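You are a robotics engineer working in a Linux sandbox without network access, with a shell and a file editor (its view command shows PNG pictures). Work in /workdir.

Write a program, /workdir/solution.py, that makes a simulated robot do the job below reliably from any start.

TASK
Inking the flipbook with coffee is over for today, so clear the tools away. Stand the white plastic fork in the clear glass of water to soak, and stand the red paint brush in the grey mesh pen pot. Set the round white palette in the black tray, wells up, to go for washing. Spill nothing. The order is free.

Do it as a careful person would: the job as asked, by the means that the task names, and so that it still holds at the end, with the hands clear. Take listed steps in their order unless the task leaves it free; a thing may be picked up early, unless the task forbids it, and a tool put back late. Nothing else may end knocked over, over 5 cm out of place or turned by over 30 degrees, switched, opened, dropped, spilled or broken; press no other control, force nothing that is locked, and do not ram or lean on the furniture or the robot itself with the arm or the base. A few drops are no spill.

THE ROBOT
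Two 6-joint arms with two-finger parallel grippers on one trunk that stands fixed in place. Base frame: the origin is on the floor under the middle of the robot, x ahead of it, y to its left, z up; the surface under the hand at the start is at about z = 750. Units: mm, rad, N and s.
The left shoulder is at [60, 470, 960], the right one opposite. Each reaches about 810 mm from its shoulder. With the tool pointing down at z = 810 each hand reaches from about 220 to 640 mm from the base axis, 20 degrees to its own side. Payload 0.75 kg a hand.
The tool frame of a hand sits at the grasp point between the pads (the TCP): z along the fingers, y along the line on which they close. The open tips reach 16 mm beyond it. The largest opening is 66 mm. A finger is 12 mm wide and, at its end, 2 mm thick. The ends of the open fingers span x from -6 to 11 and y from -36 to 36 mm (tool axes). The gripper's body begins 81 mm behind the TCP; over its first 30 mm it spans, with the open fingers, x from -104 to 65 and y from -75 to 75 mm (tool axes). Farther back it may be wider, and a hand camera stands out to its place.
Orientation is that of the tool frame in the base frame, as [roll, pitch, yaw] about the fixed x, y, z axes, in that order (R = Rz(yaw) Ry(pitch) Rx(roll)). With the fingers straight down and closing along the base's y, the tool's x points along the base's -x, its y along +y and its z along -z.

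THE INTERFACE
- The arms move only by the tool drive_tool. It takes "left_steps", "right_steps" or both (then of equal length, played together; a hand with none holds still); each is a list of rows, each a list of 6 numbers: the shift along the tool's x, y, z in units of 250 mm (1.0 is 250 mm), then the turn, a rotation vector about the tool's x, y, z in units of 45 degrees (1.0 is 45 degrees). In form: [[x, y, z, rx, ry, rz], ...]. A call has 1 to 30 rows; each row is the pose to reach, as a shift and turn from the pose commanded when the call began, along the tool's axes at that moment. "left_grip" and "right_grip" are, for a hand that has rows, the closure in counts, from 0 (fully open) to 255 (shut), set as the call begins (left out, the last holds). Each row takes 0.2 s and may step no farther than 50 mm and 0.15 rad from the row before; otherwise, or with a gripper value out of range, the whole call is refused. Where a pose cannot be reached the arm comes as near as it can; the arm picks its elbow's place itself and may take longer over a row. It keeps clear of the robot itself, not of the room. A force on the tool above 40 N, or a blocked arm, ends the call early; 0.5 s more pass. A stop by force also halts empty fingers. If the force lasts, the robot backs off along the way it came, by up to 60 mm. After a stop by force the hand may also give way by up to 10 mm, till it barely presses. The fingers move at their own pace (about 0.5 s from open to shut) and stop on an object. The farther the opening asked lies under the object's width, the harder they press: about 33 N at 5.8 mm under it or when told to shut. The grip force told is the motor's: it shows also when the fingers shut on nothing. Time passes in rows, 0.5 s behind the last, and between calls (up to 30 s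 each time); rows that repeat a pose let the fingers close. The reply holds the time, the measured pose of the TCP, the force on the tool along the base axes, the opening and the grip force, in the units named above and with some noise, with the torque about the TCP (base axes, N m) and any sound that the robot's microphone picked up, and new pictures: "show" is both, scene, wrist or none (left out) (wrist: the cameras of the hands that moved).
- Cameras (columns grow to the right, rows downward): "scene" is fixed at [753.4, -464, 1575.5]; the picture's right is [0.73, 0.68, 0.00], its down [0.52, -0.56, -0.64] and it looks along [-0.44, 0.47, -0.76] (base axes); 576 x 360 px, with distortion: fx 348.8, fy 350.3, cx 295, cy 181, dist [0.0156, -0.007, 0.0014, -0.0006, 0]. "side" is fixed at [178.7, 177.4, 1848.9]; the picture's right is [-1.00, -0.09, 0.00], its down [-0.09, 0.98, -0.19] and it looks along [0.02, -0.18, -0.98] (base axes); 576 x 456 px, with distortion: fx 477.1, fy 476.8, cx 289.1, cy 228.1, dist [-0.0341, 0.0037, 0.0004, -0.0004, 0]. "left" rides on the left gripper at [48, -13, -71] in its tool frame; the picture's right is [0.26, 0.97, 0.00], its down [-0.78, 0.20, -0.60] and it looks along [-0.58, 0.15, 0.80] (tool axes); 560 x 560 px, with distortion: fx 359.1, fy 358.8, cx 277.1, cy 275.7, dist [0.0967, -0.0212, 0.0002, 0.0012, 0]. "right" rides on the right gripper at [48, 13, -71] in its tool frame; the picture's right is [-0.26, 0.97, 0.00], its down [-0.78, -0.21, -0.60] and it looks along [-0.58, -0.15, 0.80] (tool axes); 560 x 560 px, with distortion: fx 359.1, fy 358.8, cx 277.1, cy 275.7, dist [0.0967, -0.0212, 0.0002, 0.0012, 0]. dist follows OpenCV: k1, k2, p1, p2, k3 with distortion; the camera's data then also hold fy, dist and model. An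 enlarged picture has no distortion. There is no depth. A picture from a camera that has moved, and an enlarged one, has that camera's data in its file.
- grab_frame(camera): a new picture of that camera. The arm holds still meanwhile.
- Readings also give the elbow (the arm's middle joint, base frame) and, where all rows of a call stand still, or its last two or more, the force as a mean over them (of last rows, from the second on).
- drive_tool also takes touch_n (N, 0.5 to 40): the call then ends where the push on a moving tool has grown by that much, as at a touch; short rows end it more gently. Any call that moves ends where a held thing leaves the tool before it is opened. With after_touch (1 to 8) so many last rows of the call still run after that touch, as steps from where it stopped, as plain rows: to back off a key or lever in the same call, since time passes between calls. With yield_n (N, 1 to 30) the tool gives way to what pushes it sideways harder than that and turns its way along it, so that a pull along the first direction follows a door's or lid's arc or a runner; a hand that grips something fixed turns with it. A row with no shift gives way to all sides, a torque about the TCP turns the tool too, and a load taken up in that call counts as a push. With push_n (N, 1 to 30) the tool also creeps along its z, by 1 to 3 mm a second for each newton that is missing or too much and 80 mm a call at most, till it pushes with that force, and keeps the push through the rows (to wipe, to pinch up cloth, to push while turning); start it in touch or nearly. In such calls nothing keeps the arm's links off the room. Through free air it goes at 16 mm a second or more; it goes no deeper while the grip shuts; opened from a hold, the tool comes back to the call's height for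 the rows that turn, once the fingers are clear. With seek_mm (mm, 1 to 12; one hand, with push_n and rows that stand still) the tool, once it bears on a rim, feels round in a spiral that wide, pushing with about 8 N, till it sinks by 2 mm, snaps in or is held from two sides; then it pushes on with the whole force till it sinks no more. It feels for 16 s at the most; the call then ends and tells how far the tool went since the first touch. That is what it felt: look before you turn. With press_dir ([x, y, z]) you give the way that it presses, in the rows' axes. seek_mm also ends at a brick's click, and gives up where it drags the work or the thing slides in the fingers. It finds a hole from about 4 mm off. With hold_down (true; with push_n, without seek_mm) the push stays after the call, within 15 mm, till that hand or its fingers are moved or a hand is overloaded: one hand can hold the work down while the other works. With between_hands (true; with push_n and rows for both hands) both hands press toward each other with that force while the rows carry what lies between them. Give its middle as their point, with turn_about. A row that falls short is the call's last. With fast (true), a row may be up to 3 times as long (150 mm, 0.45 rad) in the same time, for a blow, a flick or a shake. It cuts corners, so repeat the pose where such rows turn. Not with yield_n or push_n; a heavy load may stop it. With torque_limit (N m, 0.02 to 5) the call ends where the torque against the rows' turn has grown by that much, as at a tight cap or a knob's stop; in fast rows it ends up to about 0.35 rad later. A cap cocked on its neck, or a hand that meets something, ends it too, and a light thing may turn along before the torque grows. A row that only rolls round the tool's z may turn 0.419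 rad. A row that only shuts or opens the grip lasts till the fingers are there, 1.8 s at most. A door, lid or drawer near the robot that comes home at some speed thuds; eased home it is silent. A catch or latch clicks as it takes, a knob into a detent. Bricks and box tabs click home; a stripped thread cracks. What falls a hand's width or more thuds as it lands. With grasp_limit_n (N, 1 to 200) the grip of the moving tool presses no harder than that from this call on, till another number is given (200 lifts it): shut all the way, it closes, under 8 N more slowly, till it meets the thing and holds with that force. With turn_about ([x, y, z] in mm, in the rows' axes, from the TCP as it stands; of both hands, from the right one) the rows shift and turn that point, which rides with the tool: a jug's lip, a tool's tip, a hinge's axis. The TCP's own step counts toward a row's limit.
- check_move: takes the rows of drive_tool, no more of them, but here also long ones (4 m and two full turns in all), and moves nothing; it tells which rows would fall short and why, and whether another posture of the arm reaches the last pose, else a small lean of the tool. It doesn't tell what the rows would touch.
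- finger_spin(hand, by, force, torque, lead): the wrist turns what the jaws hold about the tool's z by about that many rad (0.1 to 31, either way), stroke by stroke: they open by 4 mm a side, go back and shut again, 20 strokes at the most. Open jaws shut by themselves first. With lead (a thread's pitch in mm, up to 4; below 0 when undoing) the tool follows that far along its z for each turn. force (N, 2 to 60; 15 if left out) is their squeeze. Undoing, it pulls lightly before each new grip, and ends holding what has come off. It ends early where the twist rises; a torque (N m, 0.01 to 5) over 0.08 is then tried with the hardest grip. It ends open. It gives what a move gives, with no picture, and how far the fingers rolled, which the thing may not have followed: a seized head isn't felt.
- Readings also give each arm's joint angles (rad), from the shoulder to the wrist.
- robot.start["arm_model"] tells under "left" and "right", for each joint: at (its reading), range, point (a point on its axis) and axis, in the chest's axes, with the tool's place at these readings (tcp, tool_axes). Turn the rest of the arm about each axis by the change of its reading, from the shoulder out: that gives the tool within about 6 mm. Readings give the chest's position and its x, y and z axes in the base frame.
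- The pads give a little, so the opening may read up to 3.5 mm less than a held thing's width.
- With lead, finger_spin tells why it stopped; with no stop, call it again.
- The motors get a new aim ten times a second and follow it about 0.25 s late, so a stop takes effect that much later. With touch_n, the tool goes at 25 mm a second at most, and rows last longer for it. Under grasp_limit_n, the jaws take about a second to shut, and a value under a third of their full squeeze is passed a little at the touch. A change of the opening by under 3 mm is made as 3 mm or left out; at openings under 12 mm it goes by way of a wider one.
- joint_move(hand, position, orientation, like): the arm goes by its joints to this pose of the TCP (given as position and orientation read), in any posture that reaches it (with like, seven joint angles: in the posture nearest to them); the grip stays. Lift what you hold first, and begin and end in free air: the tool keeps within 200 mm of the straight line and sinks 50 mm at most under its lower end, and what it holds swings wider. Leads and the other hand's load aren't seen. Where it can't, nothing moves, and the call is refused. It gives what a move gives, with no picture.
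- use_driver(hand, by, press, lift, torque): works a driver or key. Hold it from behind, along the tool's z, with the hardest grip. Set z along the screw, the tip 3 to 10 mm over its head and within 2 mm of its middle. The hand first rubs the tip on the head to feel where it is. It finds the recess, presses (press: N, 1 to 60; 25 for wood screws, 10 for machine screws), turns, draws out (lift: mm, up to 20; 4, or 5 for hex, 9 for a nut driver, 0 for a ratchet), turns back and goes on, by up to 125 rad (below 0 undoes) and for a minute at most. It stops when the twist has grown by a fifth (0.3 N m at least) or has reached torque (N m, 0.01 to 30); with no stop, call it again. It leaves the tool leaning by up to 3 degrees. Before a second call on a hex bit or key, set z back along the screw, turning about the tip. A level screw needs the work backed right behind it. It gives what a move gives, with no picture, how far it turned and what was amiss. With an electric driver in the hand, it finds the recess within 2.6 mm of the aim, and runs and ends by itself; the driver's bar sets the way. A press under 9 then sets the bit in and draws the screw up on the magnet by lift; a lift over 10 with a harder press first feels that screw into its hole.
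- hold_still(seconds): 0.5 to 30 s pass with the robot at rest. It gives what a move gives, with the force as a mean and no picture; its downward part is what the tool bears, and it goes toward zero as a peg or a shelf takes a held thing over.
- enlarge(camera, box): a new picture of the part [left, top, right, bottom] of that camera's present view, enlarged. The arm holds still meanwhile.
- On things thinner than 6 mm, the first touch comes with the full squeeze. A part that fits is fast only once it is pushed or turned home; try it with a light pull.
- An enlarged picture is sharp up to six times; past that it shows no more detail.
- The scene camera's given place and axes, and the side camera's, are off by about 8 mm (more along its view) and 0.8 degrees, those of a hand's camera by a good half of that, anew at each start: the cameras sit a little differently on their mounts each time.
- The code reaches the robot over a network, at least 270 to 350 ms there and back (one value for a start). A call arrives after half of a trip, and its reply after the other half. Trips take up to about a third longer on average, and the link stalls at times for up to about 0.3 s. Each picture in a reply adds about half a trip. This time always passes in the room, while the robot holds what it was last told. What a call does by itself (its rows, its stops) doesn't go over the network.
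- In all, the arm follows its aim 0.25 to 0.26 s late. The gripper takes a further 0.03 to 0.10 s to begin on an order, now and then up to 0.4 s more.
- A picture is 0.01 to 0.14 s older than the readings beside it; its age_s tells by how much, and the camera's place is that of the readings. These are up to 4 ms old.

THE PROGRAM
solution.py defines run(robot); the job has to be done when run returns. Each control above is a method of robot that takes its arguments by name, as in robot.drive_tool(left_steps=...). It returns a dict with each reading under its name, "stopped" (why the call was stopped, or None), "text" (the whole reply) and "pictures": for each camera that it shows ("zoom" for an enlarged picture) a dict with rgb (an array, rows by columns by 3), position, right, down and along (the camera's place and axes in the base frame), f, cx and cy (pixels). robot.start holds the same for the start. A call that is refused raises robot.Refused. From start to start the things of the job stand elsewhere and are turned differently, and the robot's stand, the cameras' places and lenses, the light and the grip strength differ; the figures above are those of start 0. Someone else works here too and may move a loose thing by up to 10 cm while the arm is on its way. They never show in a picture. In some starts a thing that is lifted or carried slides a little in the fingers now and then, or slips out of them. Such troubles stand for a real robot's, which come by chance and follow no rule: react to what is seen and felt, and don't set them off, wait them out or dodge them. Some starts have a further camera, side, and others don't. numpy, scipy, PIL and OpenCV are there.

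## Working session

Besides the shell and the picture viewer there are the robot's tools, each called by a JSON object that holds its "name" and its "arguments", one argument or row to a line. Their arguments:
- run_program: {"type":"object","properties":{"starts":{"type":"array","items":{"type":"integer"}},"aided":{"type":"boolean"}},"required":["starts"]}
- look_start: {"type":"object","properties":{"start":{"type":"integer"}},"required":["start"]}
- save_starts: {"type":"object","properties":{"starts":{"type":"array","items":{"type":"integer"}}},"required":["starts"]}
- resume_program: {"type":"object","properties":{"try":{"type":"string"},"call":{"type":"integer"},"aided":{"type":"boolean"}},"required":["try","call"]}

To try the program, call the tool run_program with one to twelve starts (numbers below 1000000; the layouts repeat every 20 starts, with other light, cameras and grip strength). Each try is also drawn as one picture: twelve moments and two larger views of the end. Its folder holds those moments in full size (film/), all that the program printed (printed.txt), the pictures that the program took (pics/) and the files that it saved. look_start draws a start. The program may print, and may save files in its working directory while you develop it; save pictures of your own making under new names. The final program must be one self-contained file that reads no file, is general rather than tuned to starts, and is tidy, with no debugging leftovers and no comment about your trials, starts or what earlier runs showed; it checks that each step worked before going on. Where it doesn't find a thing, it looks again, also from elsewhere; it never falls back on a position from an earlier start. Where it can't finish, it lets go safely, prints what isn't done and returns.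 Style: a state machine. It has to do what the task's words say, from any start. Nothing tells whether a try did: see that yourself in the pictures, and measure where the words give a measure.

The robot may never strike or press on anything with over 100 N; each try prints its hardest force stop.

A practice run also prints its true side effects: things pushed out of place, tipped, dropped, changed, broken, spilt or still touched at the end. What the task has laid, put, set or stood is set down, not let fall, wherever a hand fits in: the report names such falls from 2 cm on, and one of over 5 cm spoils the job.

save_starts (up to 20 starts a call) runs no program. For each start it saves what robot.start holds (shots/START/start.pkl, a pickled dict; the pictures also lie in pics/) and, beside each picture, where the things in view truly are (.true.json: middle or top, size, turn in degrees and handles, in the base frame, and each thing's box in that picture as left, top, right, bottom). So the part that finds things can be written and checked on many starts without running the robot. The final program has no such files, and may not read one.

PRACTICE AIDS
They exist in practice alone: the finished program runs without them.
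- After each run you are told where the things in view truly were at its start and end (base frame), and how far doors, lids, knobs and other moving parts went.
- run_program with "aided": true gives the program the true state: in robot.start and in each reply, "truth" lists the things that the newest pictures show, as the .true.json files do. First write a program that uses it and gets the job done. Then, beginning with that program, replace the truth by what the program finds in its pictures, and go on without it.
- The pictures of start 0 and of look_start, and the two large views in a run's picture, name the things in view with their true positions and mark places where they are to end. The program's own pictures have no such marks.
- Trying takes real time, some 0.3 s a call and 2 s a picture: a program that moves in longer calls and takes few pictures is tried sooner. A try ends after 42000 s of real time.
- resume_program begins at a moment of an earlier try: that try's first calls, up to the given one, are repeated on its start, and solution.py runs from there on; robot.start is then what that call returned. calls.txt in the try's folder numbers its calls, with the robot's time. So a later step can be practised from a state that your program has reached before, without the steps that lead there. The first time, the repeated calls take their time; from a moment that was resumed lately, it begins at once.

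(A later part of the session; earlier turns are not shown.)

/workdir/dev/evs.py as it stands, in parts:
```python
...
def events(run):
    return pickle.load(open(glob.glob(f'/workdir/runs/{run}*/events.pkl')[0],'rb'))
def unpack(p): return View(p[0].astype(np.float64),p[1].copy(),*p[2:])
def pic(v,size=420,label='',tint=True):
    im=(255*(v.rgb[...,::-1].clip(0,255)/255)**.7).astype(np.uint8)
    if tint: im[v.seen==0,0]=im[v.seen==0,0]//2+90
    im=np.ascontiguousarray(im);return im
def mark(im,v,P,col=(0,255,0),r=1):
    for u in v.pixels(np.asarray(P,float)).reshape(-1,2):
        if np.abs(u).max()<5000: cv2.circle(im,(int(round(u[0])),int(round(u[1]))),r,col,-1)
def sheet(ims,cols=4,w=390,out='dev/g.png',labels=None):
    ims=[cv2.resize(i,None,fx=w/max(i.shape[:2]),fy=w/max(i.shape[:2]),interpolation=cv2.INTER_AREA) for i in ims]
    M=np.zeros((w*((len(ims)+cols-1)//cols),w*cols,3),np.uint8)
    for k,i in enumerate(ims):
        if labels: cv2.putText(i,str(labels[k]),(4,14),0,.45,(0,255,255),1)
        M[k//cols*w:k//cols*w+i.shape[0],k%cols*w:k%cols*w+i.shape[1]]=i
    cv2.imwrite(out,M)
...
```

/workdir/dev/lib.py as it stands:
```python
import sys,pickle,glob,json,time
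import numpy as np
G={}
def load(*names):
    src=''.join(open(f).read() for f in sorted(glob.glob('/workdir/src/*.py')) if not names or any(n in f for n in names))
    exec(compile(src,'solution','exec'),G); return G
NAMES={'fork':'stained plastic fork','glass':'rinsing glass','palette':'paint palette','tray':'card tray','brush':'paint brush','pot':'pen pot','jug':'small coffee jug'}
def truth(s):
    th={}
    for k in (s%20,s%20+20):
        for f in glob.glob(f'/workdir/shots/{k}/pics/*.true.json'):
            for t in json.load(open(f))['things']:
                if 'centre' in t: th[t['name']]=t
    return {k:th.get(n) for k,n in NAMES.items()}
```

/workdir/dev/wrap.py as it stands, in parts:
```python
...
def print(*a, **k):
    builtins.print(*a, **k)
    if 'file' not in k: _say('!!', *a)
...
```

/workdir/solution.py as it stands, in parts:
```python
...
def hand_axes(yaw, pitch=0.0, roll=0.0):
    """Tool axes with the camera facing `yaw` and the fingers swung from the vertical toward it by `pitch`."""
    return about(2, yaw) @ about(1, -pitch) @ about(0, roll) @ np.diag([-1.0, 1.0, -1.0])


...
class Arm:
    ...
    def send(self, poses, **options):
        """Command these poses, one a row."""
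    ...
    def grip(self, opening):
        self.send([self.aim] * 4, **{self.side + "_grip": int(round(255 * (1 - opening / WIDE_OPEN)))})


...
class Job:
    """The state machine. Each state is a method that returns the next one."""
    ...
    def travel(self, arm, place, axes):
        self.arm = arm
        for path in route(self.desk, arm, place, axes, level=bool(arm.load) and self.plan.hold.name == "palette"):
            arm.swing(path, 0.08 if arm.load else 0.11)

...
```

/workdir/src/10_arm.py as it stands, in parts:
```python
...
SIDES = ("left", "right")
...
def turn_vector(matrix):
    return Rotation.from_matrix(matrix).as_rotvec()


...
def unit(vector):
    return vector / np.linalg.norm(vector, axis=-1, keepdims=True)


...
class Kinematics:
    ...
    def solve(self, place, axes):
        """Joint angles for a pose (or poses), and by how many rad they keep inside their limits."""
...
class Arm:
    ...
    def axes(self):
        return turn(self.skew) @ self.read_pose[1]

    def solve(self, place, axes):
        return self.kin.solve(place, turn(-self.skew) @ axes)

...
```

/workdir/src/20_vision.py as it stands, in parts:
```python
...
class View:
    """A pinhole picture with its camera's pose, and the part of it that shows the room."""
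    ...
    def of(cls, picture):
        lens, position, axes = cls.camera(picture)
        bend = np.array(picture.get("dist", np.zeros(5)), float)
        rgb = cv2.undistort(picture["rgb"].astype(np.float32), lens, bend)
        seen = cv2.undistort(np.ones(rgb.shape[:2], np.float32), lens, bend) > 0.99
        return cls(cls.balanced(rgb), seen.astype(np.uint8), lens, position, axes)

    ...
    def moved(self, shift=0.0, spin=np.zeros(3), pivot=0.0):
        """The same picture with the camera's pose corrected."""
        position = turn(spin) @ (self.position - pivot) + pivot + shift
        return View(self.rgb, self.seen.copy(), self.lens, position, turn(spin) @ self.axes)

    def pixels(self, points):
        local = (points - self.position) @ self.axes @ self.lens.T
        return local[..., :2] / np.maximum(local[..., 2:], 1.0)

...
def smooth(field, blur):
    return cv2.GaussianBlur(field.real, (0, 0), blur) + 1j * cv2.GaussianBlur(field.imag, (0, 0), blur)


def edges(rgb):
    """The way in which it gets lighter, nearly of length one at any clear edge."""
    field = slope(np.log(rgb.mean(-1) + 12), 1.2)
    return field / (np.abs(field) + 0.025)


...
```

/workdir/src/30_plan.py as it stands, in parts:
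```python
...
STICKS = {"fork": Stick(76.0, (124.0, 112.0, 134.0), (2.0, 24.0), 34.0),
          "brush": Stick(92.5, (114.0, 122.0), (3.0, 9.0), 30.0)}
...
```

```bash
cd /workdir && grep -v -E "SEARCH|CHECK" runs/013_start3/log.txt | cut -c1-170; for s in 1 5; do grep -E "skews|pin|touch|shut|inhand|TRUTH|GRASP|END" runs/013_start$s/log.txt | cut -c1-150; done
```

```text
   0.0 #0 SURVEY 
  19.2 #12    see sc+si pal(-3,5) pot(-18,13) jug(-9,19) gla(-4,5) tra(-4,5) for(-3,4/0) bru(-12,20/1) unsure pal,pot,jug,gla,tra,for,bru cpu 25.6
  19.2 #12 CALIBRATE 
  88.5 #24    skews {'left': array([-0.9, -0.1,  4.9]), 'right': array([-2.1, -1.4, -3.9])} misfit 1.9 [87, 98, 88, 100] [10.3 -7.7]
  93.1 #26    see le pal(5,-9)* unsure pot,jug,gla,tra,for,bru cpu 7.8
 120.3 #31    see ri pal(12,-33) pot(-8,-3)* gla(23,-10) for(5,-17/-5)* unsure pal,jug,gla,tra,bru cpu 6.8
 135.8 #34    see ri pal(14,-5)* jug(-13,12)* unsure gla,tra,for,bru cpu 4.9
 144.1 #36    see ri pal(3,-17)* jug(-23,1)* gla(5,-2)* for(-7,-3/-5)* unsure tra,bru cpu 3.4
 162.6 #40    see le gla(17,3)* unsure tra,bru cpu 5.0
 162.6 #40 SURVEY 
 172.8 #49    see sc+si bru(2,-1/1) unsure tra,bru cpu 2.6
 188.3 #52    see le  unsure tra,bru cpu 4.0
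 203.7 #55    see le  unsure tra,bru cpu 5.6
 219.4 #58    see le tra(10,6)* unsure bru cpu 2.4
 240.6 #63    see ri jug(-3,4)* for(12,-2/-5)* bru(1,5/-4)* unsure  cpu 2.5
 240.6 #63 APPROACH fork right cost 0.6 pitch 12 twist 0 relay False L124.0
 248.9 #69    see sc+si+ri for(-2,-1/-5)* unsure  cpu 4.0
 262.5 #72    pin True [ 9. -3.] for(7,-4/-6)
 269.0 #77    pin True [1. 0.] for(8,-4/-6)
 269.0 #77 GRASP fork right cost 0.6 pitch 12 twist 0 relay False L124.0
 279.2 #84    touch dz 3.6 xy [1.4 0.6] F [ 3.7  2.4 10.7]
 282.3 #86    shut w 11.6 moved [-0.4  0.3  0.3]
 284.8 #88    inhand carry_stick fork true-model [-6.9  4.7 -2.2] tilt 0 model 0 yaw -95.0 age 0
 284.8 #88 CARRY_STICK w 11.6
 296.9 #96    see sc+si+ri jug(-31,-2)* gla(2,-12)* unsure for cpu 3.5
 311.5 #101    inhand stand fork true-model [-2.4  4.5 -1.8] tilt 66 model 65 yaw 25.0 age 0
 311.5 #101 STAND w 11.6
 342.5 #110    see le pal(-3,7)* gla(-2,-6)* unsure for cpu 3.2
 342.5 #110    standing fork [427.6  61.1 818.3] ([437.0, 68.0, 820.0], 51)
 342.5 #110 APPROACH palette left cost 3.5 pitch 30 twist 340 relay False L
 351.4 #117    see sc+si+le pal(4,-6)* unsure for cpu 5.2
 365.6 #120    pin True [2. 1.] pal(6,-5)
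 372.1 #125    pin True [2. 0.] pal(8,-5)
 372.1 #125 GRASP palette left cost 3.1 pitch 37 twist 330 relay False L
 379.8 #130    touch dz 10.1 xy [ 0.6 -1.2] F [ 7.4 -4.9  4.8]
 383.1 #132    shut w 40.8 moved [-0.5  0.3  0.5]
 385.6 #134    inhand carry_palette palette true-model [-3.8  6.8 -7. ] tilt 0  yaw -89.0 age 0
 385.6 #134 CARRY_PALETTE w 40.8
 402.6 #146    see sc+si  unsure pal,for cpu 2.1
 402.6 #147    inhand set_down palette true-model [ 2.   5.7 -4.3] tilt 1  yaw -169.0 age 0
 402.6 #147 SET_DOWN w 40.8
 420.1 #153    touch dz 5.1 xy [ 2.7 -1.6] F [ 6.2 -1.2 11.5]
 431.4 #158    see le pal(11,-4)* unsure for cpu 1.4
 431.4 #158 APPROACH brush right cost 2.3 pitch -12 twist 0 relay False L114.0
 452.6 #168    see sc+si+ri  unsure for cpu 3.7
 461.8 #170    see ri bru(7,10/-4)* unsure for cpu 1.7
 461.8 #170 APPROACH brush right cost 3.0 pitch -20 twist 0 relay False L114.0
 465.8 #176    see sc+si+ri bru(7,9/-4)* unsure for cpu 4.5
 479.1 #180    pin True [-2. -1.] bru(5,8/-4)
 483.1 #183    pin True [ 0. -1.] bru(5,7/-4)
 483.1 #183 GRASP brush right cost 2.9 pitch -20 twist 0 relay False L114.0
 492.0 #189    touch dz 1.3 xy [2.9 0.3] F [-3.4 -4.2 16.7]
 495.2 #191    shut w 5.8 moved [0.1 0.6 0.6]
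 497.7 #193    inhand carry_stick brush true-model [-4.  -6.1 -3.1] tilt 1 model 0 yaw -112.0 age 0
 497.7 #193 CARRY_STICK w 5.8
 510.3 #201    see sc+si+ri pot(4,6)* unsure for,bru cpu 4.2
 523.7 #204    inhand stand brush true-model [-10.5  -0.2 -14.3] tilt 67 model 65 yaw -67.0 age 0
 523.7 #204 STAND w 5.8
 534.0 #208    TRUTH brush [283.0, -223.0, 830.0] @532 -> [295.0, -255.0, 844.0] yaw -66.0 tilt 72
 534.0 #208    TRUTH pot [291.0, -239.0, 799.0] @532 -> [298.0, -263.0, 808.0] yaw -95.0 tilt 18
 535.6 #209    TRUTH brush [295.0, -255.0, 844.0] @534 -> [285.0, -246.0, 831.0] yaw -57.0 tilt 105
 535.6 #209    TRUTH pot [298.0, -263.0, 808.0] @534 -> [297.0, -261.0, 799.0] yaw -94.0 tilt 0
 542.3 #212    see ri pot(2,8)* jug(5,-2)* unsure for,bru cpu 1.5
 542.3 #212    standing brush [ 286.5 -232.8  838.9] ([285.0, -246.0, 831.0], 105)
 542.3 #212 REVIEW 
 559.1 #216    see le gla(-2,-5)* unsure for,bru cpu 1.6
 559.1 #216    standing fork [433.3  66.  823.1] ([437.0, 68.0, 820.0], 51)
 565.2 #218    see le pal(-4,-5)* unsure for,bru cpu 1.1
 565.2 #218 FINISH 
 573.1 #219 !! The fork is in the glass.
 573.1 #219 !! The brush is in the pot.
 573.1 #219 !! The palette is in the tray.
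 573.1 #219 END pics 85 cpu 119
  85.8 #23    skews {'left': array([-1.3,  1.5,  2.7]), 'right': array([ 0.4, -0.7, -1. ])} misfit 1.7 [100, 98, 87, 102] [1.7 2.3]
 217.5 #58    pin True [-8.  2.] pal(-3,4)
 223.8 #63    pin True [-1.  2.] pal(-4,6)
 223.8 #63 GRASP palette right cost 3.0 pitch 37 twist 60 relay False L
 233.9 #70    touch dz 1.1 xy [1.4 1.6] F [-15.7 -11.1   9.9]
 237.0 #72    shut w 41.0 moved [-0.8 -0.7  0.6]
 239.5 #74    inhand carry_palette palette true-model [5.1 1.1 2.4] tilt 0  yaw -87.0 age 0
 247.0 #85    inhand set_down palette true-model [2.6 4.7 1. ] tilt 2  yaw -67.0 age 0
 264.2 #90    touch dz 9.2 xy [-0.  1.] F [-0.2 -1.8  3.5]
 325.8 #110    pin True [-3.  4.] for(1,5/-2)
 330.9 #114    pin True [-1.  0.] for(0,5/-2)
 330.9 #114 GRASP fork right cost 1.6 pitch 4 twist 0 relay False L124.0
 341.2 #121    touch dz 0.4 xy [0.3 0.3] F [ 2.5  2.3 10.9]
 344.3 #123    shut w 11.7 moved [-0.4 -0.5 -0.6]
 346.8 #125    inhand carry_stick fork true-model [ 2.3 -3.9  1.5] tilt 4 model 0 yaw 101.0 age 0
 379.3 #135    inhand stand fork true-model [ 6.8 -1.6  0.8] tilt 67 model 65 yaw 125.0 age 0
 420.5 #152    pin True [-2.  3.] bru(-10,4/-2)
 424.6 #155    pin True [3. 1.] bru(-7,5/-1)
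 424.6 #155 GRASP brush right cost 1.7 pitch 20 twist 0 relay False L122.0
 433.6 #161    touch dz 1.3 xy [ 0.4 -0.3] F [-3.5 -2.9  9.9]
 436.6 #163    shut w 5.3 moved [-0.1 -0.1  0.4]
 439.1 #165    inhand carry_stick brush true-model [ 7.3 -2.2 -2.3] tilt 1 model 0 yaw 1.0 age 0
 460.9 #176    inhand stand brush true-model [ 1.8  2.5 -5.1] tilt 66 model 65 yaw -15.0 age 0
 511.3 #191 END pics 73 cpu 115
  95.7 #27    skews {'left': array([-2. ,  0.6,  4.9]), 'right': array([ 2.3,  2.8, -5.4])} misfit 1.7 [113, 108, 90, 92] [-0.1 -0.5]
 261.5 #73    pin True [4. 8.] pal(0,6)
 267.7 #78    pin True [0. 0.] pal(0,6)
 267.7 #78 GRASP palette left cost 1.2 pitch 12 twist 50 relay False L
 277.6 #85    touch dz 3.2 xy [-0.3  0.6] F [-20.4  11.7  10.2]
 280.8 #87    TRUTH palette [625.0, 172.0, 757.0] @279 -> [618.0, 177.0, 757.0] yaw 81.0 tilt 0
 280.8 #87    shut w 41.6 moved [-0.2 -0.2  0. ]
 283.2 #89    inhand carry_palette palette true-model [-6.1 -1.   1.7] tilt 1  yaw 81.0 age 0
 297.7 #101    inhand set_down palette true-model [-3.1 -4.1 -4.7] tilt 3  yaw 132.0 age 0
 314.2 #106    touch dz 3.4 xy [ 2.5 -1. ] F [-14.8   5.3  17.2]
 358.7 #122    pin True [-2.  0.] bru(-5,9/-2)
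 365.0 #127    pin True [ 1. -2.] bru(-4,7/-2)
 365.0 #127 GRASP brush right cost 1.4 pitch 4 twist 0 relay False L114.0
 376.0 #135    touch dz 1.1 xy [1.1 0.3] F [15.2 15.6 13.1]
 379.0 #137    shut w 6.0 moved [ 0.   0.1 -0.2]
 381.4 #139    inhand carry_stick brush true-model [ 3.  -8.  -1.2] tilt 1 model 0 yaw -63.0 age 0
 403.9 #147    inhand stand brush true-model [ 7.6 -2.4  1.4] tilt 65 model 65 yaw -51.0 age 0
 452.5 #166    pin True [-3.  2.] for(9,1/2)
 459.1 #171    pin True [-2.  3.] for(7,4/2)
 459.1 #171 GRASP fork left cost 2.0 pitch 4 twist 0 relay False L112.0
 470.1 #179    touch dz -0.7 xy [ 0.8 -1.2] F [-0.8 -0.3 15.8]
 473.1 #181    shut w 10.9 moved [0.7 0.  0.3]
 475.5 #183    inhand carry_stick fork true-model [-1.5 -3.7  3.7] tilt 1 model 0 yaw 108.0 age 0
 497.3 #194    inhand stand fork true-model [ 3.2 -0.1  4.3] tilt 68 model 65 yaw -164.0 age 0
 558.4 #211 END pics 77 cpu 111
```

```bash
cd /workdir && cat > dev/v4.py <<'E'
from evs import *
ims=[];L=[]
for run in sys.argv[2:]:
  for e in events(run):
    if e['kind']=='inhand' and e['tag']==sys.argv[1] and e['name'] in STICKS:
        v=unpack(e['view']);ims.append(pic(v,tint=False));L.append('%s %s %s p%.0f'%(run[-3:],e['name'],e['side'],np.degrees(e['pitch'])))
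sheet(ims,cols=4,w=390,labels=L)
E
python dev/v4.py stand 013_start2 013_start1 013_start3 013_start5
```

```text
(no output)
```

View /workdir/dev/g.png

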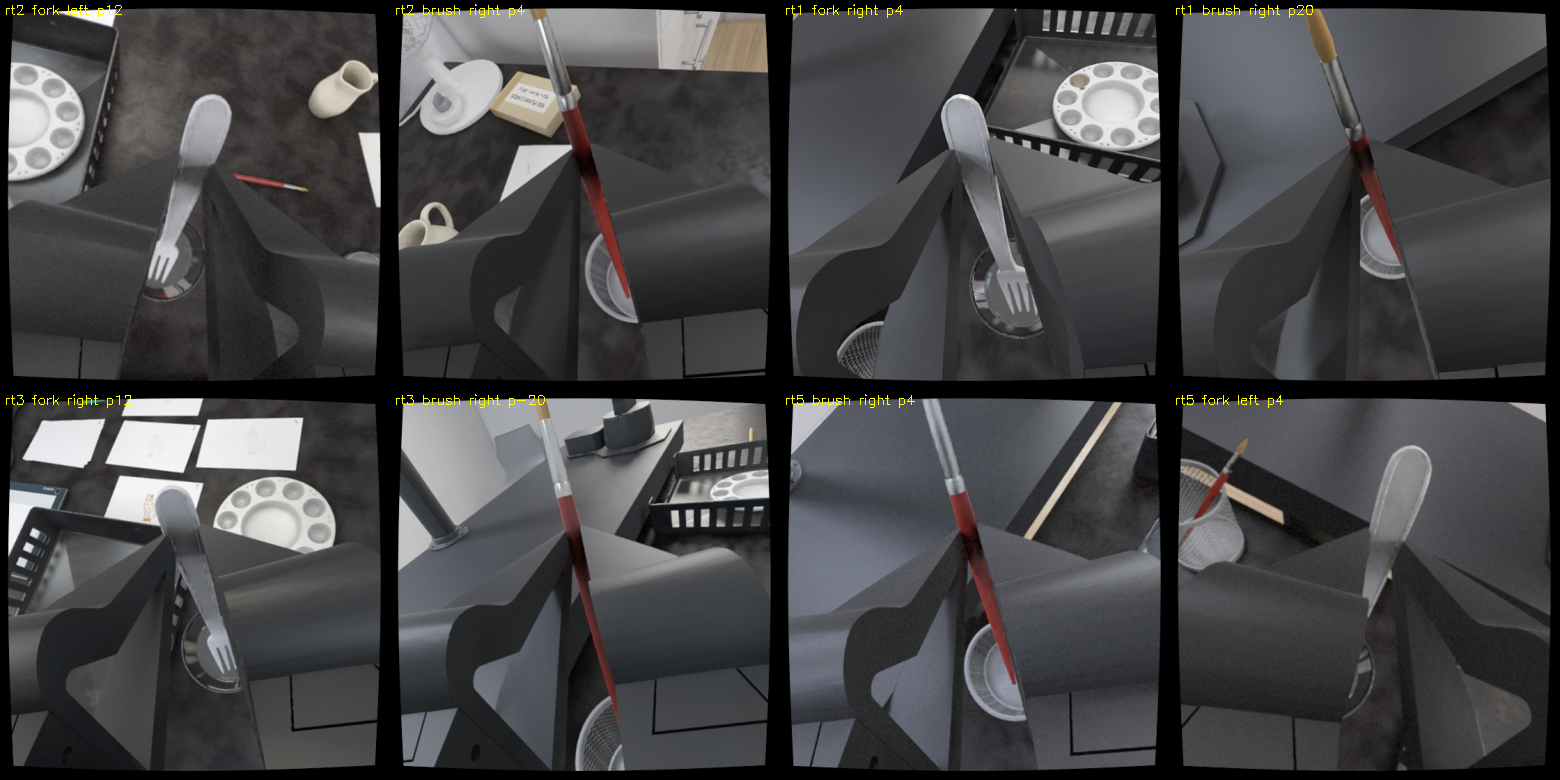

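```bash
cd /workdir && cat > dev/v5.py <<'E'
from evs import *
ims=[];L=[]
for s in map(int,sys.argv[2:]):
    st=pickle.load(open(f'shots/{s}/start.pkl','rb'))
    v=View.of(st['pictures'][sys.argv[1]]);ims.append(pic(v,tint=False));L.append(s)
sheet(ims,cols=3,w=520,labels=L)
E
python dev/v5.py left 5 2 7 12 23 31
```

```text
(no output)
```

View /workdir/dev/g.png

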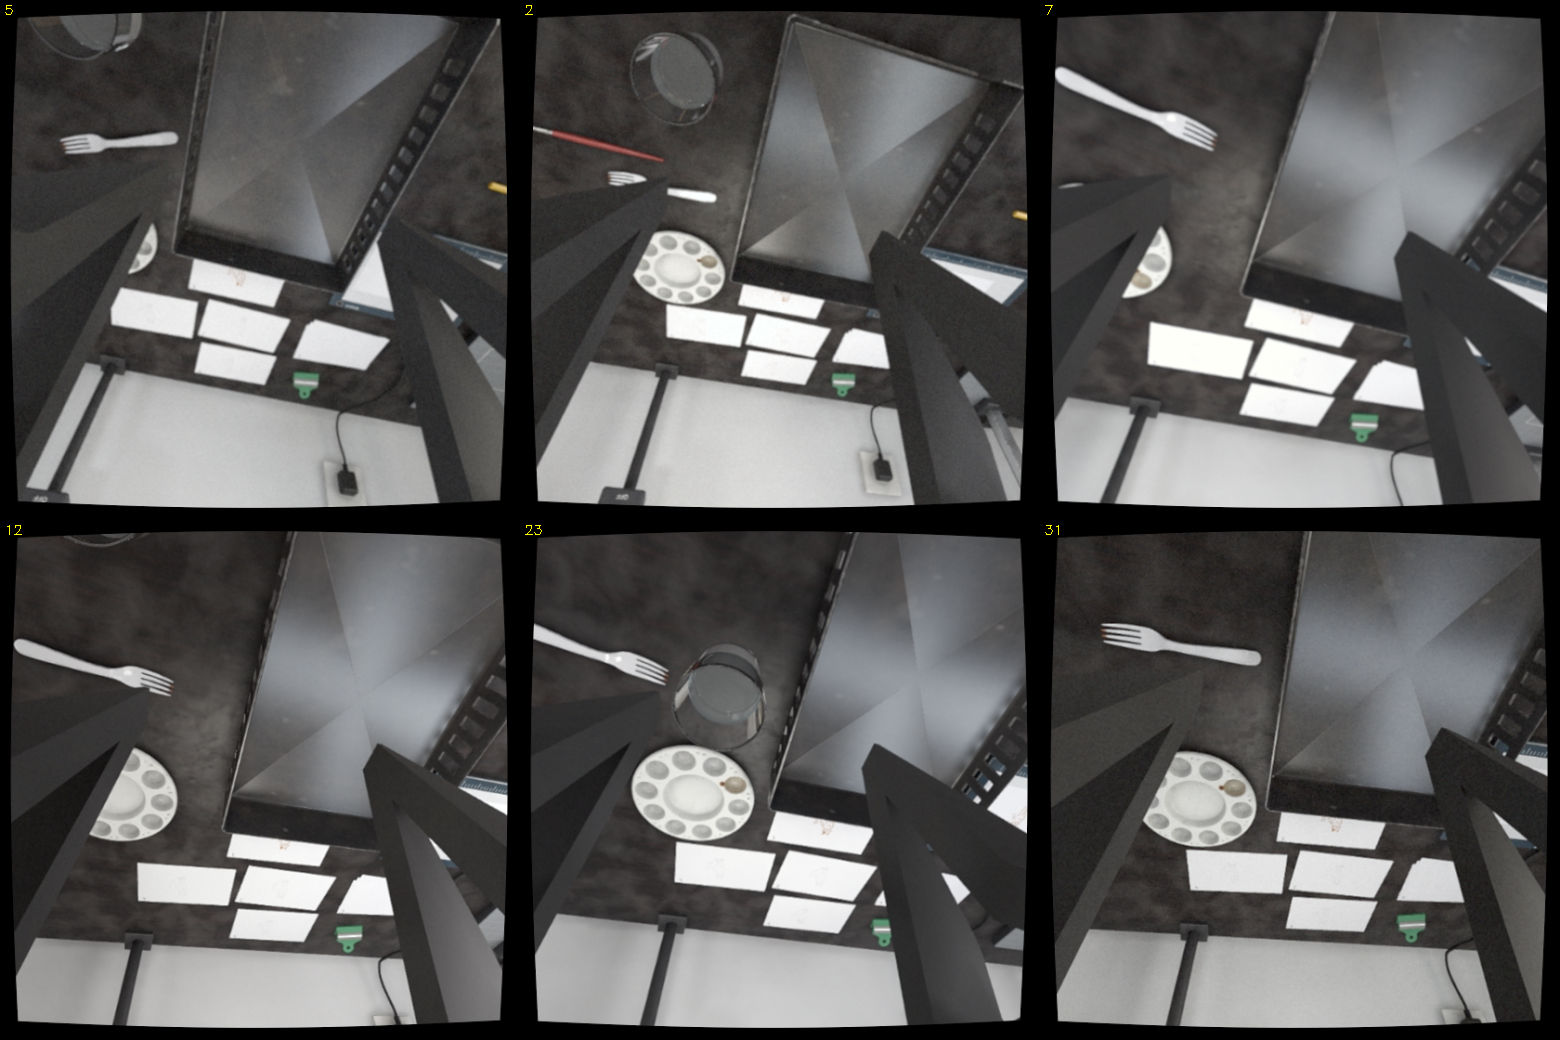

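```bash
cd /workdir && cat > dev/m1.py <<'E'
from evs import *
from scipy.optimize import minimize
def mount(st,side):
    v=View.of(st['pictures'][side]);R=Rotation.from_euler('xyz',st[side+'_orientation']).as_matrix()
    return v.moved(-np.array(st[side+'_position'])).moved(spin=turn_vector(R.T))
S=[pickle.load(open(f'shots/{s}/start.pkl','rb')) for s in range(40)]
M={(s,side):mount(S[s],side) for s in range(40) for side in SIDES}
if __name__=='__main__':
    print(np.array([M[s,'left'].position for s in range(40)]).std(0),M[12,'left'].position,M[12,'right'].position)
    v=M[12,'left']
    def ray(p): return v.axes@np.linalg.solve(v.lens,[*p,1.])
    def plane(a,b,m):
        n=np.cross(ray(a),ray(b))*[1,m,1];return n,n@(v.position*[1,m,1])
    for name,n,f in (('inner',((143,239),(16,479)),((392,269),(452,538))),('outer',((159,183),(13,199)),((407,241),(544,328)))):
        (n1,d1),(n2,d2)=plane(*n,-1),plane(*f,1)
        print(name,[np.linalg.solve([n1,n2,[0,0,1]],[d1,d2,z]) for z in (16,-10,-30)])
    for p in ((159,183),(143,239),(407,241),(392,269)):
        r=ray(p);print(p,v.position+r*(16-v.position[2])/r[2])
E
python dev/m1.py
```

```text
[0.45 0.45 0.3 ] [ 48.37 -12.29 -70.32] [ 47.46  14.76 -71.54]
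inner [array([ 8.54, 28.37, 16.  ]), array([ -0.47,  30.94, -10.  ]), array([ -7.39,  32.91, -30.  ])]
outer [array([16.78,  6.13, 16.  ]), array([ 12.61,  43.32, -10.  ]), array([  9.41,  71.92, -30.  ])]
(159, 183) [  6.76 -32.    16.  ]
(143, 239) [-10.97 -35.25  16.  ]
(407, 241) [ 7.17 36.15 16.  ]
(392, 269) [-2.75 36.33 16.  ]
```

```bash
cd /workdir && cat > dev/m2.py <<'E'
from m1 import *
def probes(P,w=66.):
    # P: chain of 4 corners for finger y>0 at opening 0
    P=np.asarray(P,float).reshape(-1,3)+[0,w/2,0];A=[];B=[]
    for a,b,n in zip(P,P[1:],(14,5,14)):
        t=(np.arange(n)+.5)/n;A.append(a+(b-a)*t[:,None]);B.append(np.tile(unit(b-a),(n,1)))
    A=np.vstack(A);B=np.vstack(B)
    return np.vstack([A,A*[1,-1,1]]),np.vstack([B,-B*[1,-1,1]])
def field(v,blur):
    f=edges(v.rgb.astype(np.float32))*cv2.erode(v.seen,np.ones((9,9),np.uint8));return np.pad(smooth(f,blur),1)
def score(v,f,P,shifts):
    A,B=probes(P);px=v.pixels(A-shifts[:,None]);d=v.pixels(A+B)-v.pixels(A);n=(d[:,0]+1j*d[:,1]);n=1j*n/abs(n)
    ix=np.clip(np.rint(px),-1,560).astype(int)+1
    return (f[ix[...,1],ix[...,0]]*n.conj()).real.mean(-1)*SIGN
SIGN=1
def grid(r,n): return np.array(list(np.ndindex(n,n,n)))*2*r/(n-1)-r
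def fit(v,fs,P):
    s=np.zeros(3)
    for f,G in zip(fs,(grid(8,21),grid(1.2,9))):
        sc=score(v,f,P,s+G)-0.0003*((s+G)**2).sum(1);s=s+G[sc.argmax()]
    return s,sc.max()
if __name__=='__main__':
    F={k:(field(v,2.5),field(v,.8)) for k,v in M.items()}
    P=np.array([(-17,4,-20),(-6,0,16),(8,2,16),(20,18,-20)],float)
    for SIGN in (1,-1): print(SIGN,np.mean([fit(M[k],F[k],P)[1] for k in list(M)[:8]]))
    SIGN=int(sys.argv[1])
    for it in range(5):
        R={k:fit(M[k],F[k],P) for k in M};sh=np.array([r[0] for r in R.values()]);m=(sh*np.array([[1,1,1],[1,-1,1]]*40)).mean(0)
        print(it,np.mean([r[1] for r in R.values()]),m,sh.std(0),P.ravel())
        def full(x): Q=P.copy();Q[:,:2]=x.reshape(4,2);return Q
        off=lambda k:m*[1,1 if k[1]=='left' else -1,1]
        x=minimize(lambda x:-np.mean([score(M[k],F[k][it>2],full(x),(R[k][0]-off(k))[None])[0] for k in M]),P[:,:2].ravel(),method='Powell',options=dict(xtol=.05,ftol=1e-3,maxfev=500,direc=np.eye(8))).x
        P=full(x)
    pickle.dump((P,R),open('dev/wire.pkl','wb'))
    ks=sorted(R,key=lambda k:R[k][1]);ims=[];L=[]
    for k in ks[:4]+[(5,'left'),ks[-1]]:
        im=pic(M[k],tint=False);mark(im,M[k],probes(P)[0]-R[k][0]);ims.append(im[100:500]);L.append('%s %s %.2f'%(k,R[k][0].round(1),R[k][1]))
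    sheet(ims,cols=3,w=520,labels=L)
E
python dev/m2.py 1 2>&1 | head -2 & wait
```

```text
1 0.1474283542184037
-1 0.318310849900283
```

```bash
cd /workdir && python dev/m2.py -1
```

```text
1 0.1474283542184037
-1 0.318310849900283
0 0.3086253140101833 [-1.69  1.07  1.41] [3.67 3.5  3.98] [-17.   4. -20.  -6.   0.  16.   8.   2.  16.  20.  18. -20.]
1 0.38156969019579945 [0.06 0.69 1.46] [3.53 3.08 4.26] [-20.1    6.31 -20.    -9.41   3.44  16.     9.47   0.44  16.    23.06   5.4  -20.  ]
2 0.39247335068098377 [0.03 0.53 0.43] [3.63 3.17 4.43] [-22.75   7.92 -20.   -13.41   5.75  16.     9.03   0.65  16.    22.48   4.53 -20.  ]
3 0.40740001638802814 [0.21 0.41 0.19] [3.53 3.16 4.66] [-26.04   9.75 -20.   -13.9    6.27  16.     9.15   1.3   16.    21.92   4.34 -20.  ]
4 0.4144849230774629 [ 0.41  0.42 -0.68] [3.48 3.08 4.53] [-27.25  10.35 -20.   -13.79   6.48  16.     9.05   1.72  16.    21.61   4.07 -20.  ]
```

View /workdir/dev/g.png

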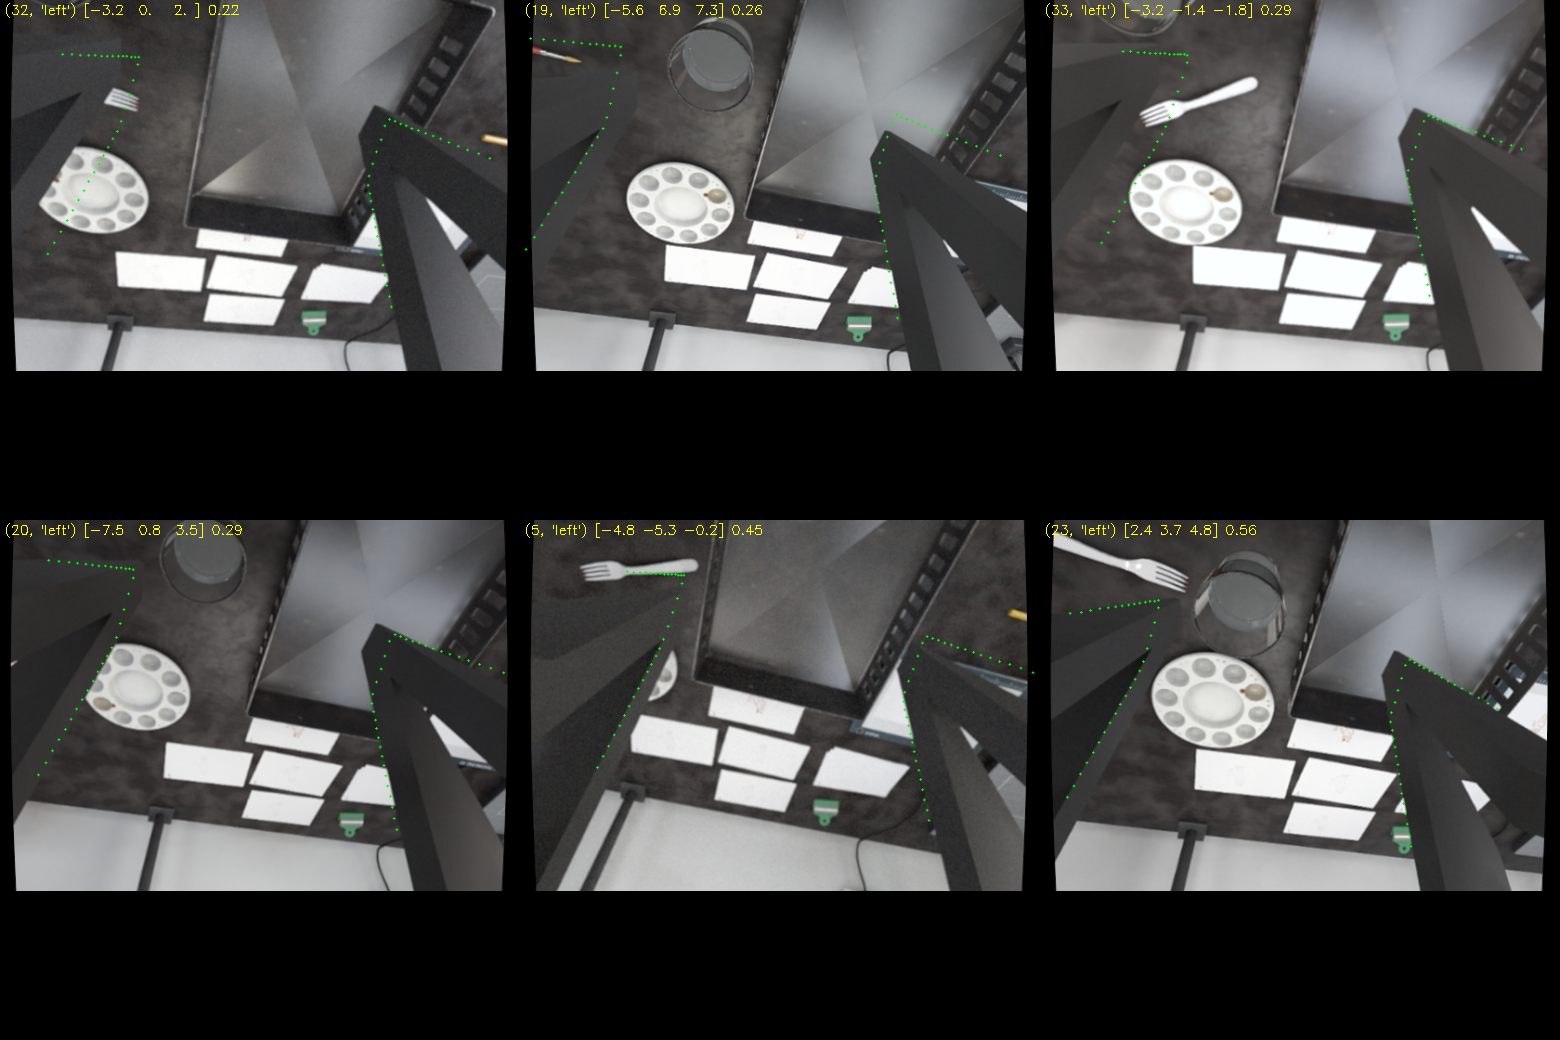

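```bash
cd /workdir && cat src/*.py > solution.py && cat >> solution.py <<'E'

import pickle
def run(robot):
    j = Job(robot); out = []
    for arm in j.arms:
        j.travel(arm, np.array([330.0, arm.kin.shoulder[1] * 0.9, 1080.0]), hand_axes(0.0, np.radians(50)))
        for w in (66, 30, 0):
            if w < 66: arm.grip(w); arm.send([arm.aim] * 2)
            r = robot.grab_frame(camera=arm.side)
            out.append((arm.side, arm.width, r["pictures"][arm.side], arm.read_pose, arm.q))
    pickle.dump(out, open("wall.pkl", "wb"))
E
```

```text
(no output)
```

{"name": "run_program", "arguments": {
  "starts": [5,19,32,33],
  "aided": true
}}

```text
start 5: the program ran to its end; ended at 37 s after 18 calls; force stops 0; side effects: none; picture: runs/014_start5/film.png
truly, at the start (base frame, mm): stained plastic fork middle [480.0, 187.0, 756.0], turned 110.0 degrees; rinsing glass middle [341.0, 173.0, 796.0], turned -121.0 degrees; paint palette middle [624.0, 172.0, 757.0], turned 82.0 degrees; card tray top [420.0, 410.0, 754.0], turned -90.0 degrees; paint brush middle [491.0, -110.0, 754.0], turned -63.0 degrees; pen pot middle [259.0, -32.0, 799.0], turned 171.0 degrees; small coffee jug middle [610.0, -60.0, 790.0], turned -65.0 degrees; card tray middle [420.0, 410.0, 782.0], turned -90.0 degrees; paper napkin middle [520.0, -200.0, 750.0], its own corners [[443.0, -150.0, 750.0], [470.0, -277.0, 750.0], [597.0, -250.0, 751.0], [570.0, -123.0, 751.0]], 100% lying open
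truly, at the end (base frame, mm): stained plastic fork middle [480.0, 187.0, 756.0], turned 110.0 degrees; rinsing glass middle [341.0, 173.0, 796.0], turned -121.0 degrees; paint palette middle [624.0, 172.0, 757.0], turned 82.0 degrees; card tray top [420.0, 410.0, 754.0], turned -90.0 degrees; paint brush middle [491.0, -110.0, 754.0], turned -63.0 degrees; pen pot middle [259.0, -32.0, 799.0], turned 171.0 degrees; card tray middle [420.0, 410.0, 782.0], turned -90.0 degrees; mug middle [570.0, -700.0, 957.0], turned 110.0 degrees; wrapped pack of cards middle [610.0, -340.0, 762.0], turned -10.0 degrees; paper napkin middle [520.0, -200.0, 750.0], its own corners [[443.0, -150.0, 750.0], [470.0, -277.0, 750.0], [597.0, -250.0, 751.0], [570.0, -123.0, 751.0]], 100% lying open
truly, parts that move: desk fan vanes turns from 0 (shut) to 180 (open) degrees: 0 at the start, 0 to 0 on the way, 0 at the end

start 19: the program ran to its end; ended at 35 s after 18 calls; force stops 0; side effects: none; picture: runs/014_start19/film.png
truly, at the start (base frame, mm): stained plastic fork middle [468.0, -147.0, 756.0], turned -93.0 degrees; rinsing glass middle [345.0, 64.0, 796.0], turned 85.0 degrees; paint palette middle [590.0, 45.0, 757.0], turned -90.0 degrees; card tray top [370.0, 260.0, 754.0], turned -90.0 degrees; paint brush middle [400.0, -183.0, 753.0], turned -91.0 degrees; pen pot middle [265.0, -127.0, 799.0], turned -83.0 degrees; small coffee jug middle [560.0, -210.0, 790.0], turned -65.0 degrees; paper napkin middle [470.0, -350.0, 750.0], its own corners [[393.0, -300.0, 750.0], [420.0, -427.0, 750.0], [547.0, -400.0, 751.0], [520.0, -273.0, 751.0]], 100% lying open; card tray middle [370.0, 260.0, 782.0], turned -90.0 degrees; wrapped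 pack of cards middle [560.0, -490.0, 762.0], turned -10.0 degrees
truly, at the end (base frame, mm): stained plastic fork middle [468.0, -147.0, 756.0], turned -93.0 degrees; rinsing glass middle [345.0, 64.0, 796.0], turned 85.0 degrees; paint palette middle [590.0, 45.0, 757.0], turned -90.0 degrees; card tray top [370.0, 260.0, 754.0], turned -90.0 degrees; paint brush middle [400.0, -183.0, 753.0], turned -91.0 degrees; pen pot middle [265.0, -127.0, 799.0], turned -83.0 degrees; card tray middle [370.0, 260.0, 782.0], turned -90.0 degrees; paper napkin middle [470.0, -350.0, 750.0], its own corners [[393.0, -300.0, 750.0], [420.0, -427.0, 750.0], [547.0, -400.0, 751.0], [520.0, -273.0, 751.0]], 100% lying open; pencil middle [350.0, 612.0, 754.0], turned -90.0 degrees; half-inked card middle [520.0, 500.0, 759.0], its own corners [[472.0, 576.0, 759.0], [472.0, 424.0, 759.0], [568.0, 424.0, 759.0], [568.0, 576.0, 759.0]], 100% lying open; light pad middle [525.0, 520.0, 754.0], turned -90.0 degrees; wrapped pack of cards middle [560.0, -490.0, 762.0], turned -10.0 degrees; light pad power key middle [603.0, 417.0, 759.0], slid to -0.0 (shut 0.0, open 2.0); desk fan vanes middle [753.0, -458.0, 1015.0], turned to 0.0 degrees (shut 0.0, open 180.0); small coffee jug middle [560.0, -210.0, 790.0], turned -65.0 degrees; eraser middle [470.0, 690.0, 755.0], turned -20.0 degrees
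truly, parts that move: light pad power key slides from 0 (shut) to 2 (open) mm: -0 at the start, -0 to -0 on the way, -0 at the end; desk fan vanes turns from 0 (shut) to 180 (open) degrees: 0 at the start, 0 to 0 on the way, 0 at the end

start 32: the program ran to its end; ended at 36 s after 18 calls; force stops 0; side effects: none; picture: runs/014_start32/film.png
truly, at the start (base frame, mm): stained plastic fork middle [445.0, -70.0, 756.0], turned -94.0 degrees; rinsing glass middle [294.0, -48.0, 796.0], turned -39.0 degrees; paint palette middle [605.0, -53.0, 757.0], turned 20.0 degrees; card tray top [420.0, 210.0, 754.0], turned -90.0 degrees; paint brush middle [440.0, -297.0, 753.0], turned -72.0 degrees; pen pot middle [232.0, -213.0, 799.0], turned -60.0 degrees; paper napkin middle [520.0, -400.0, 750.0], its own corners [[443.0, -350.0, 750.0], [470.0, -477.0, 750.0], [597.0, -450.0, 751.0], [570.0, -323.0, 751.0]], 100% lying open; small coffee jug middle [610.0, -260.0, 790.0], turned -65.0 degrees; card tray middle [420.0, 210.0, 782.0], turned -90.0 degrees; wrapped pack of cards middle [610.0, -540.0, 762.0], turned -10.0 degrees
truly, at the end (base frame, mm): stained plastic fork middle [445.0, -70.0, 756.0], turned -94.0 degrees; rinsing glass middle [294.0, -48.0, 796.0], turned -39.0 degrees; paint palette middle [605.0, -53.0, 757.0], turned 20.0 degrees; card tray top [420.0, 210.0, 754.0], turned -90.0 degrees; paint brush middle [440.0, -297.0, 753.0], turned -72.0 degrees; pen pot middle [232.0, -213.0, 799.0], turned -60.0 degrees; pencil middle [400.0, 562.0, 754.0], turned -90.0 degrees; paper napkin middle [520.0, -400.0, 750.0], its own corners [[443.0, -350.0, 750.0], [470.0, -477.0, 750.0], [597.0, -450.0, 751.0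], [570.0, -323.0, 751.0]], 100% lying open; card tray middle [420.0, 210.0, 782.0], turned -90.0 degrees; half-inked card middle [570.0, 450.0, 759.0], its own corners [[522.0, 526.0, 759.0], [522.0, 374.0, 759.0], [618.0, 374.0, 759.0], [618.0, 526.0, 759.0]], 100% lying open; light pad middle [575.0, 470.0, 754.0], turned -90.0 degrees; eraser middle [520.0, 640.0, 755.0], turned -20.0 degrees; small coffee jug middle [610.0, -260.0, 790.0], turned -65.0 degrees; wrapped pack of cards middle [610.0, -540.0, 762.0], turned -10.0 degrees

start 33: the program ran to its end; ended at 37 s after 18 calls; force stops 0; side effects: none; picture: runs/014_start33/film.png
truly, at the start (base frame, mm): stained plastic fork middle [431.0, -28.0, 756.0], turned 121.0 degrees; rinsing glass middle [302.0, -68.0, 796.0], turned 163.0 degrees; paint palette middle [597.0, -33.0, 757.0], turned -92.0 degrees; card tray top [370.0, 210.0, 754.0], turned -90.0 degrees; paint brush middle [389.0, -246.0, 753.0], turned 180.0 degrees; pen pot middle [225.0, -198.0, 799.0], turned -16.0 degrees; small coffee jug middle [560.0, -260.0, 790.0], turned -65.0 degrees; card tray middle [370.0, 210.0, 782.0], turned -90.0 degrees; paper napkin middle [470.0, -400.0, 750.0], its own corners [[393.0, -350.0, 750.0], [420.0, -477.0, 750.0], [547.0, -450.0, 751.0], [520.0, -323.0, 751.0]], 100% lying open
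truly, at the end (base frame, mm): stained plastic fork middle [431.0, -28.0, 756.0], turned 121.0 degrees; rinsing glass middle [302.0, -68.0, 796.0], turned 163.0 degrees; paint palette middle [597.0, -33.0, 757.0], turned -92.0 degrees; card tray top [370.0, 210.0, 754.0], turned -90.0 degrees; paint brush middle [389.0, -246.0, 753.0], turned 180.0 degrees; pen pot middle [225.0, -198.0, 799.0], turned -16.0 degrees; pencil middle [350.0, 562.0, 754.0], turned -90.0 degrees; paper napkin middle [470.0, -400.0, 750.0], its own corners [[393.0, -350.0, 750.0], [420.0, -477.0, 750.0], [547.0, -450.0, 751.0], [520.0, -323.0, 751.0]], 100% lying open; half-inked card middle [520.0, 450.0, 759.0], its own corners [[472.0, 526.0, 759.0], [472.0, 374.0, 759.0], [568.0, 374.0, 759.0], [568.0, 526.0, 759.0]], 100% lying open; light pad middle [525.0, 470.0, 754.0], turned -90.0 degrees; card tray middle [370.0, 210.0, 782.0], turned -90.0 degrees; eraser middle [470.0, 640.0, 755.0], turned -20.0 degrees; wrapped pack of cards middle [560.0, -540.0, 762.0], turned -10.0 degrees; small coffee jug middle [560.0, -260.0, 790.0], turned -65.0 degrees; light pad power key middle [603.0, 367.0, 759.0], slid to -0.0 (shut 0.0, open 2.0); desk fan vanes middle [753.0, -508.0, 1015.0], turned to 0.0 degrees (shut 0.0, open 180.0)
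truly, parts that move: light pad power key slides from 0 (shut) to 2 (open) mm: -0 at the start, -0 to -0 on the way, -0 at the end; desk fan vanes turns from 0 (shut) to 180 (open) degrees: 0 at the start, 0 to 0 on the way, 0 at the end
```

```bash
cd /workdir && cat > dev/m3.py <<'E'
from evs import *
W={}
for s in (5,19,32,33):
    for k,(side,w,p,(pl,R),q) in enumerate(pickle.load(open(f'runs/014_start{s}/wall.pkl','rb'))):
        W[s,side,k%3]=(View.of(p).moved(-pl).moved(spin=turn_vector(R.T)),w)
if __name__=='__main__':
    ks=[(19,'left',0),(19,'left',1),(19,'left',2),(19,'right',0),(32,'left',0),(32,'right',0)]
    sheet([pic(W[k][0],tint=False) for k in ks],cols=3,w=520,labels=[(k,W[k][1]) for k in ks])
E
python dev/m3.py
```

```text
(no output)
```

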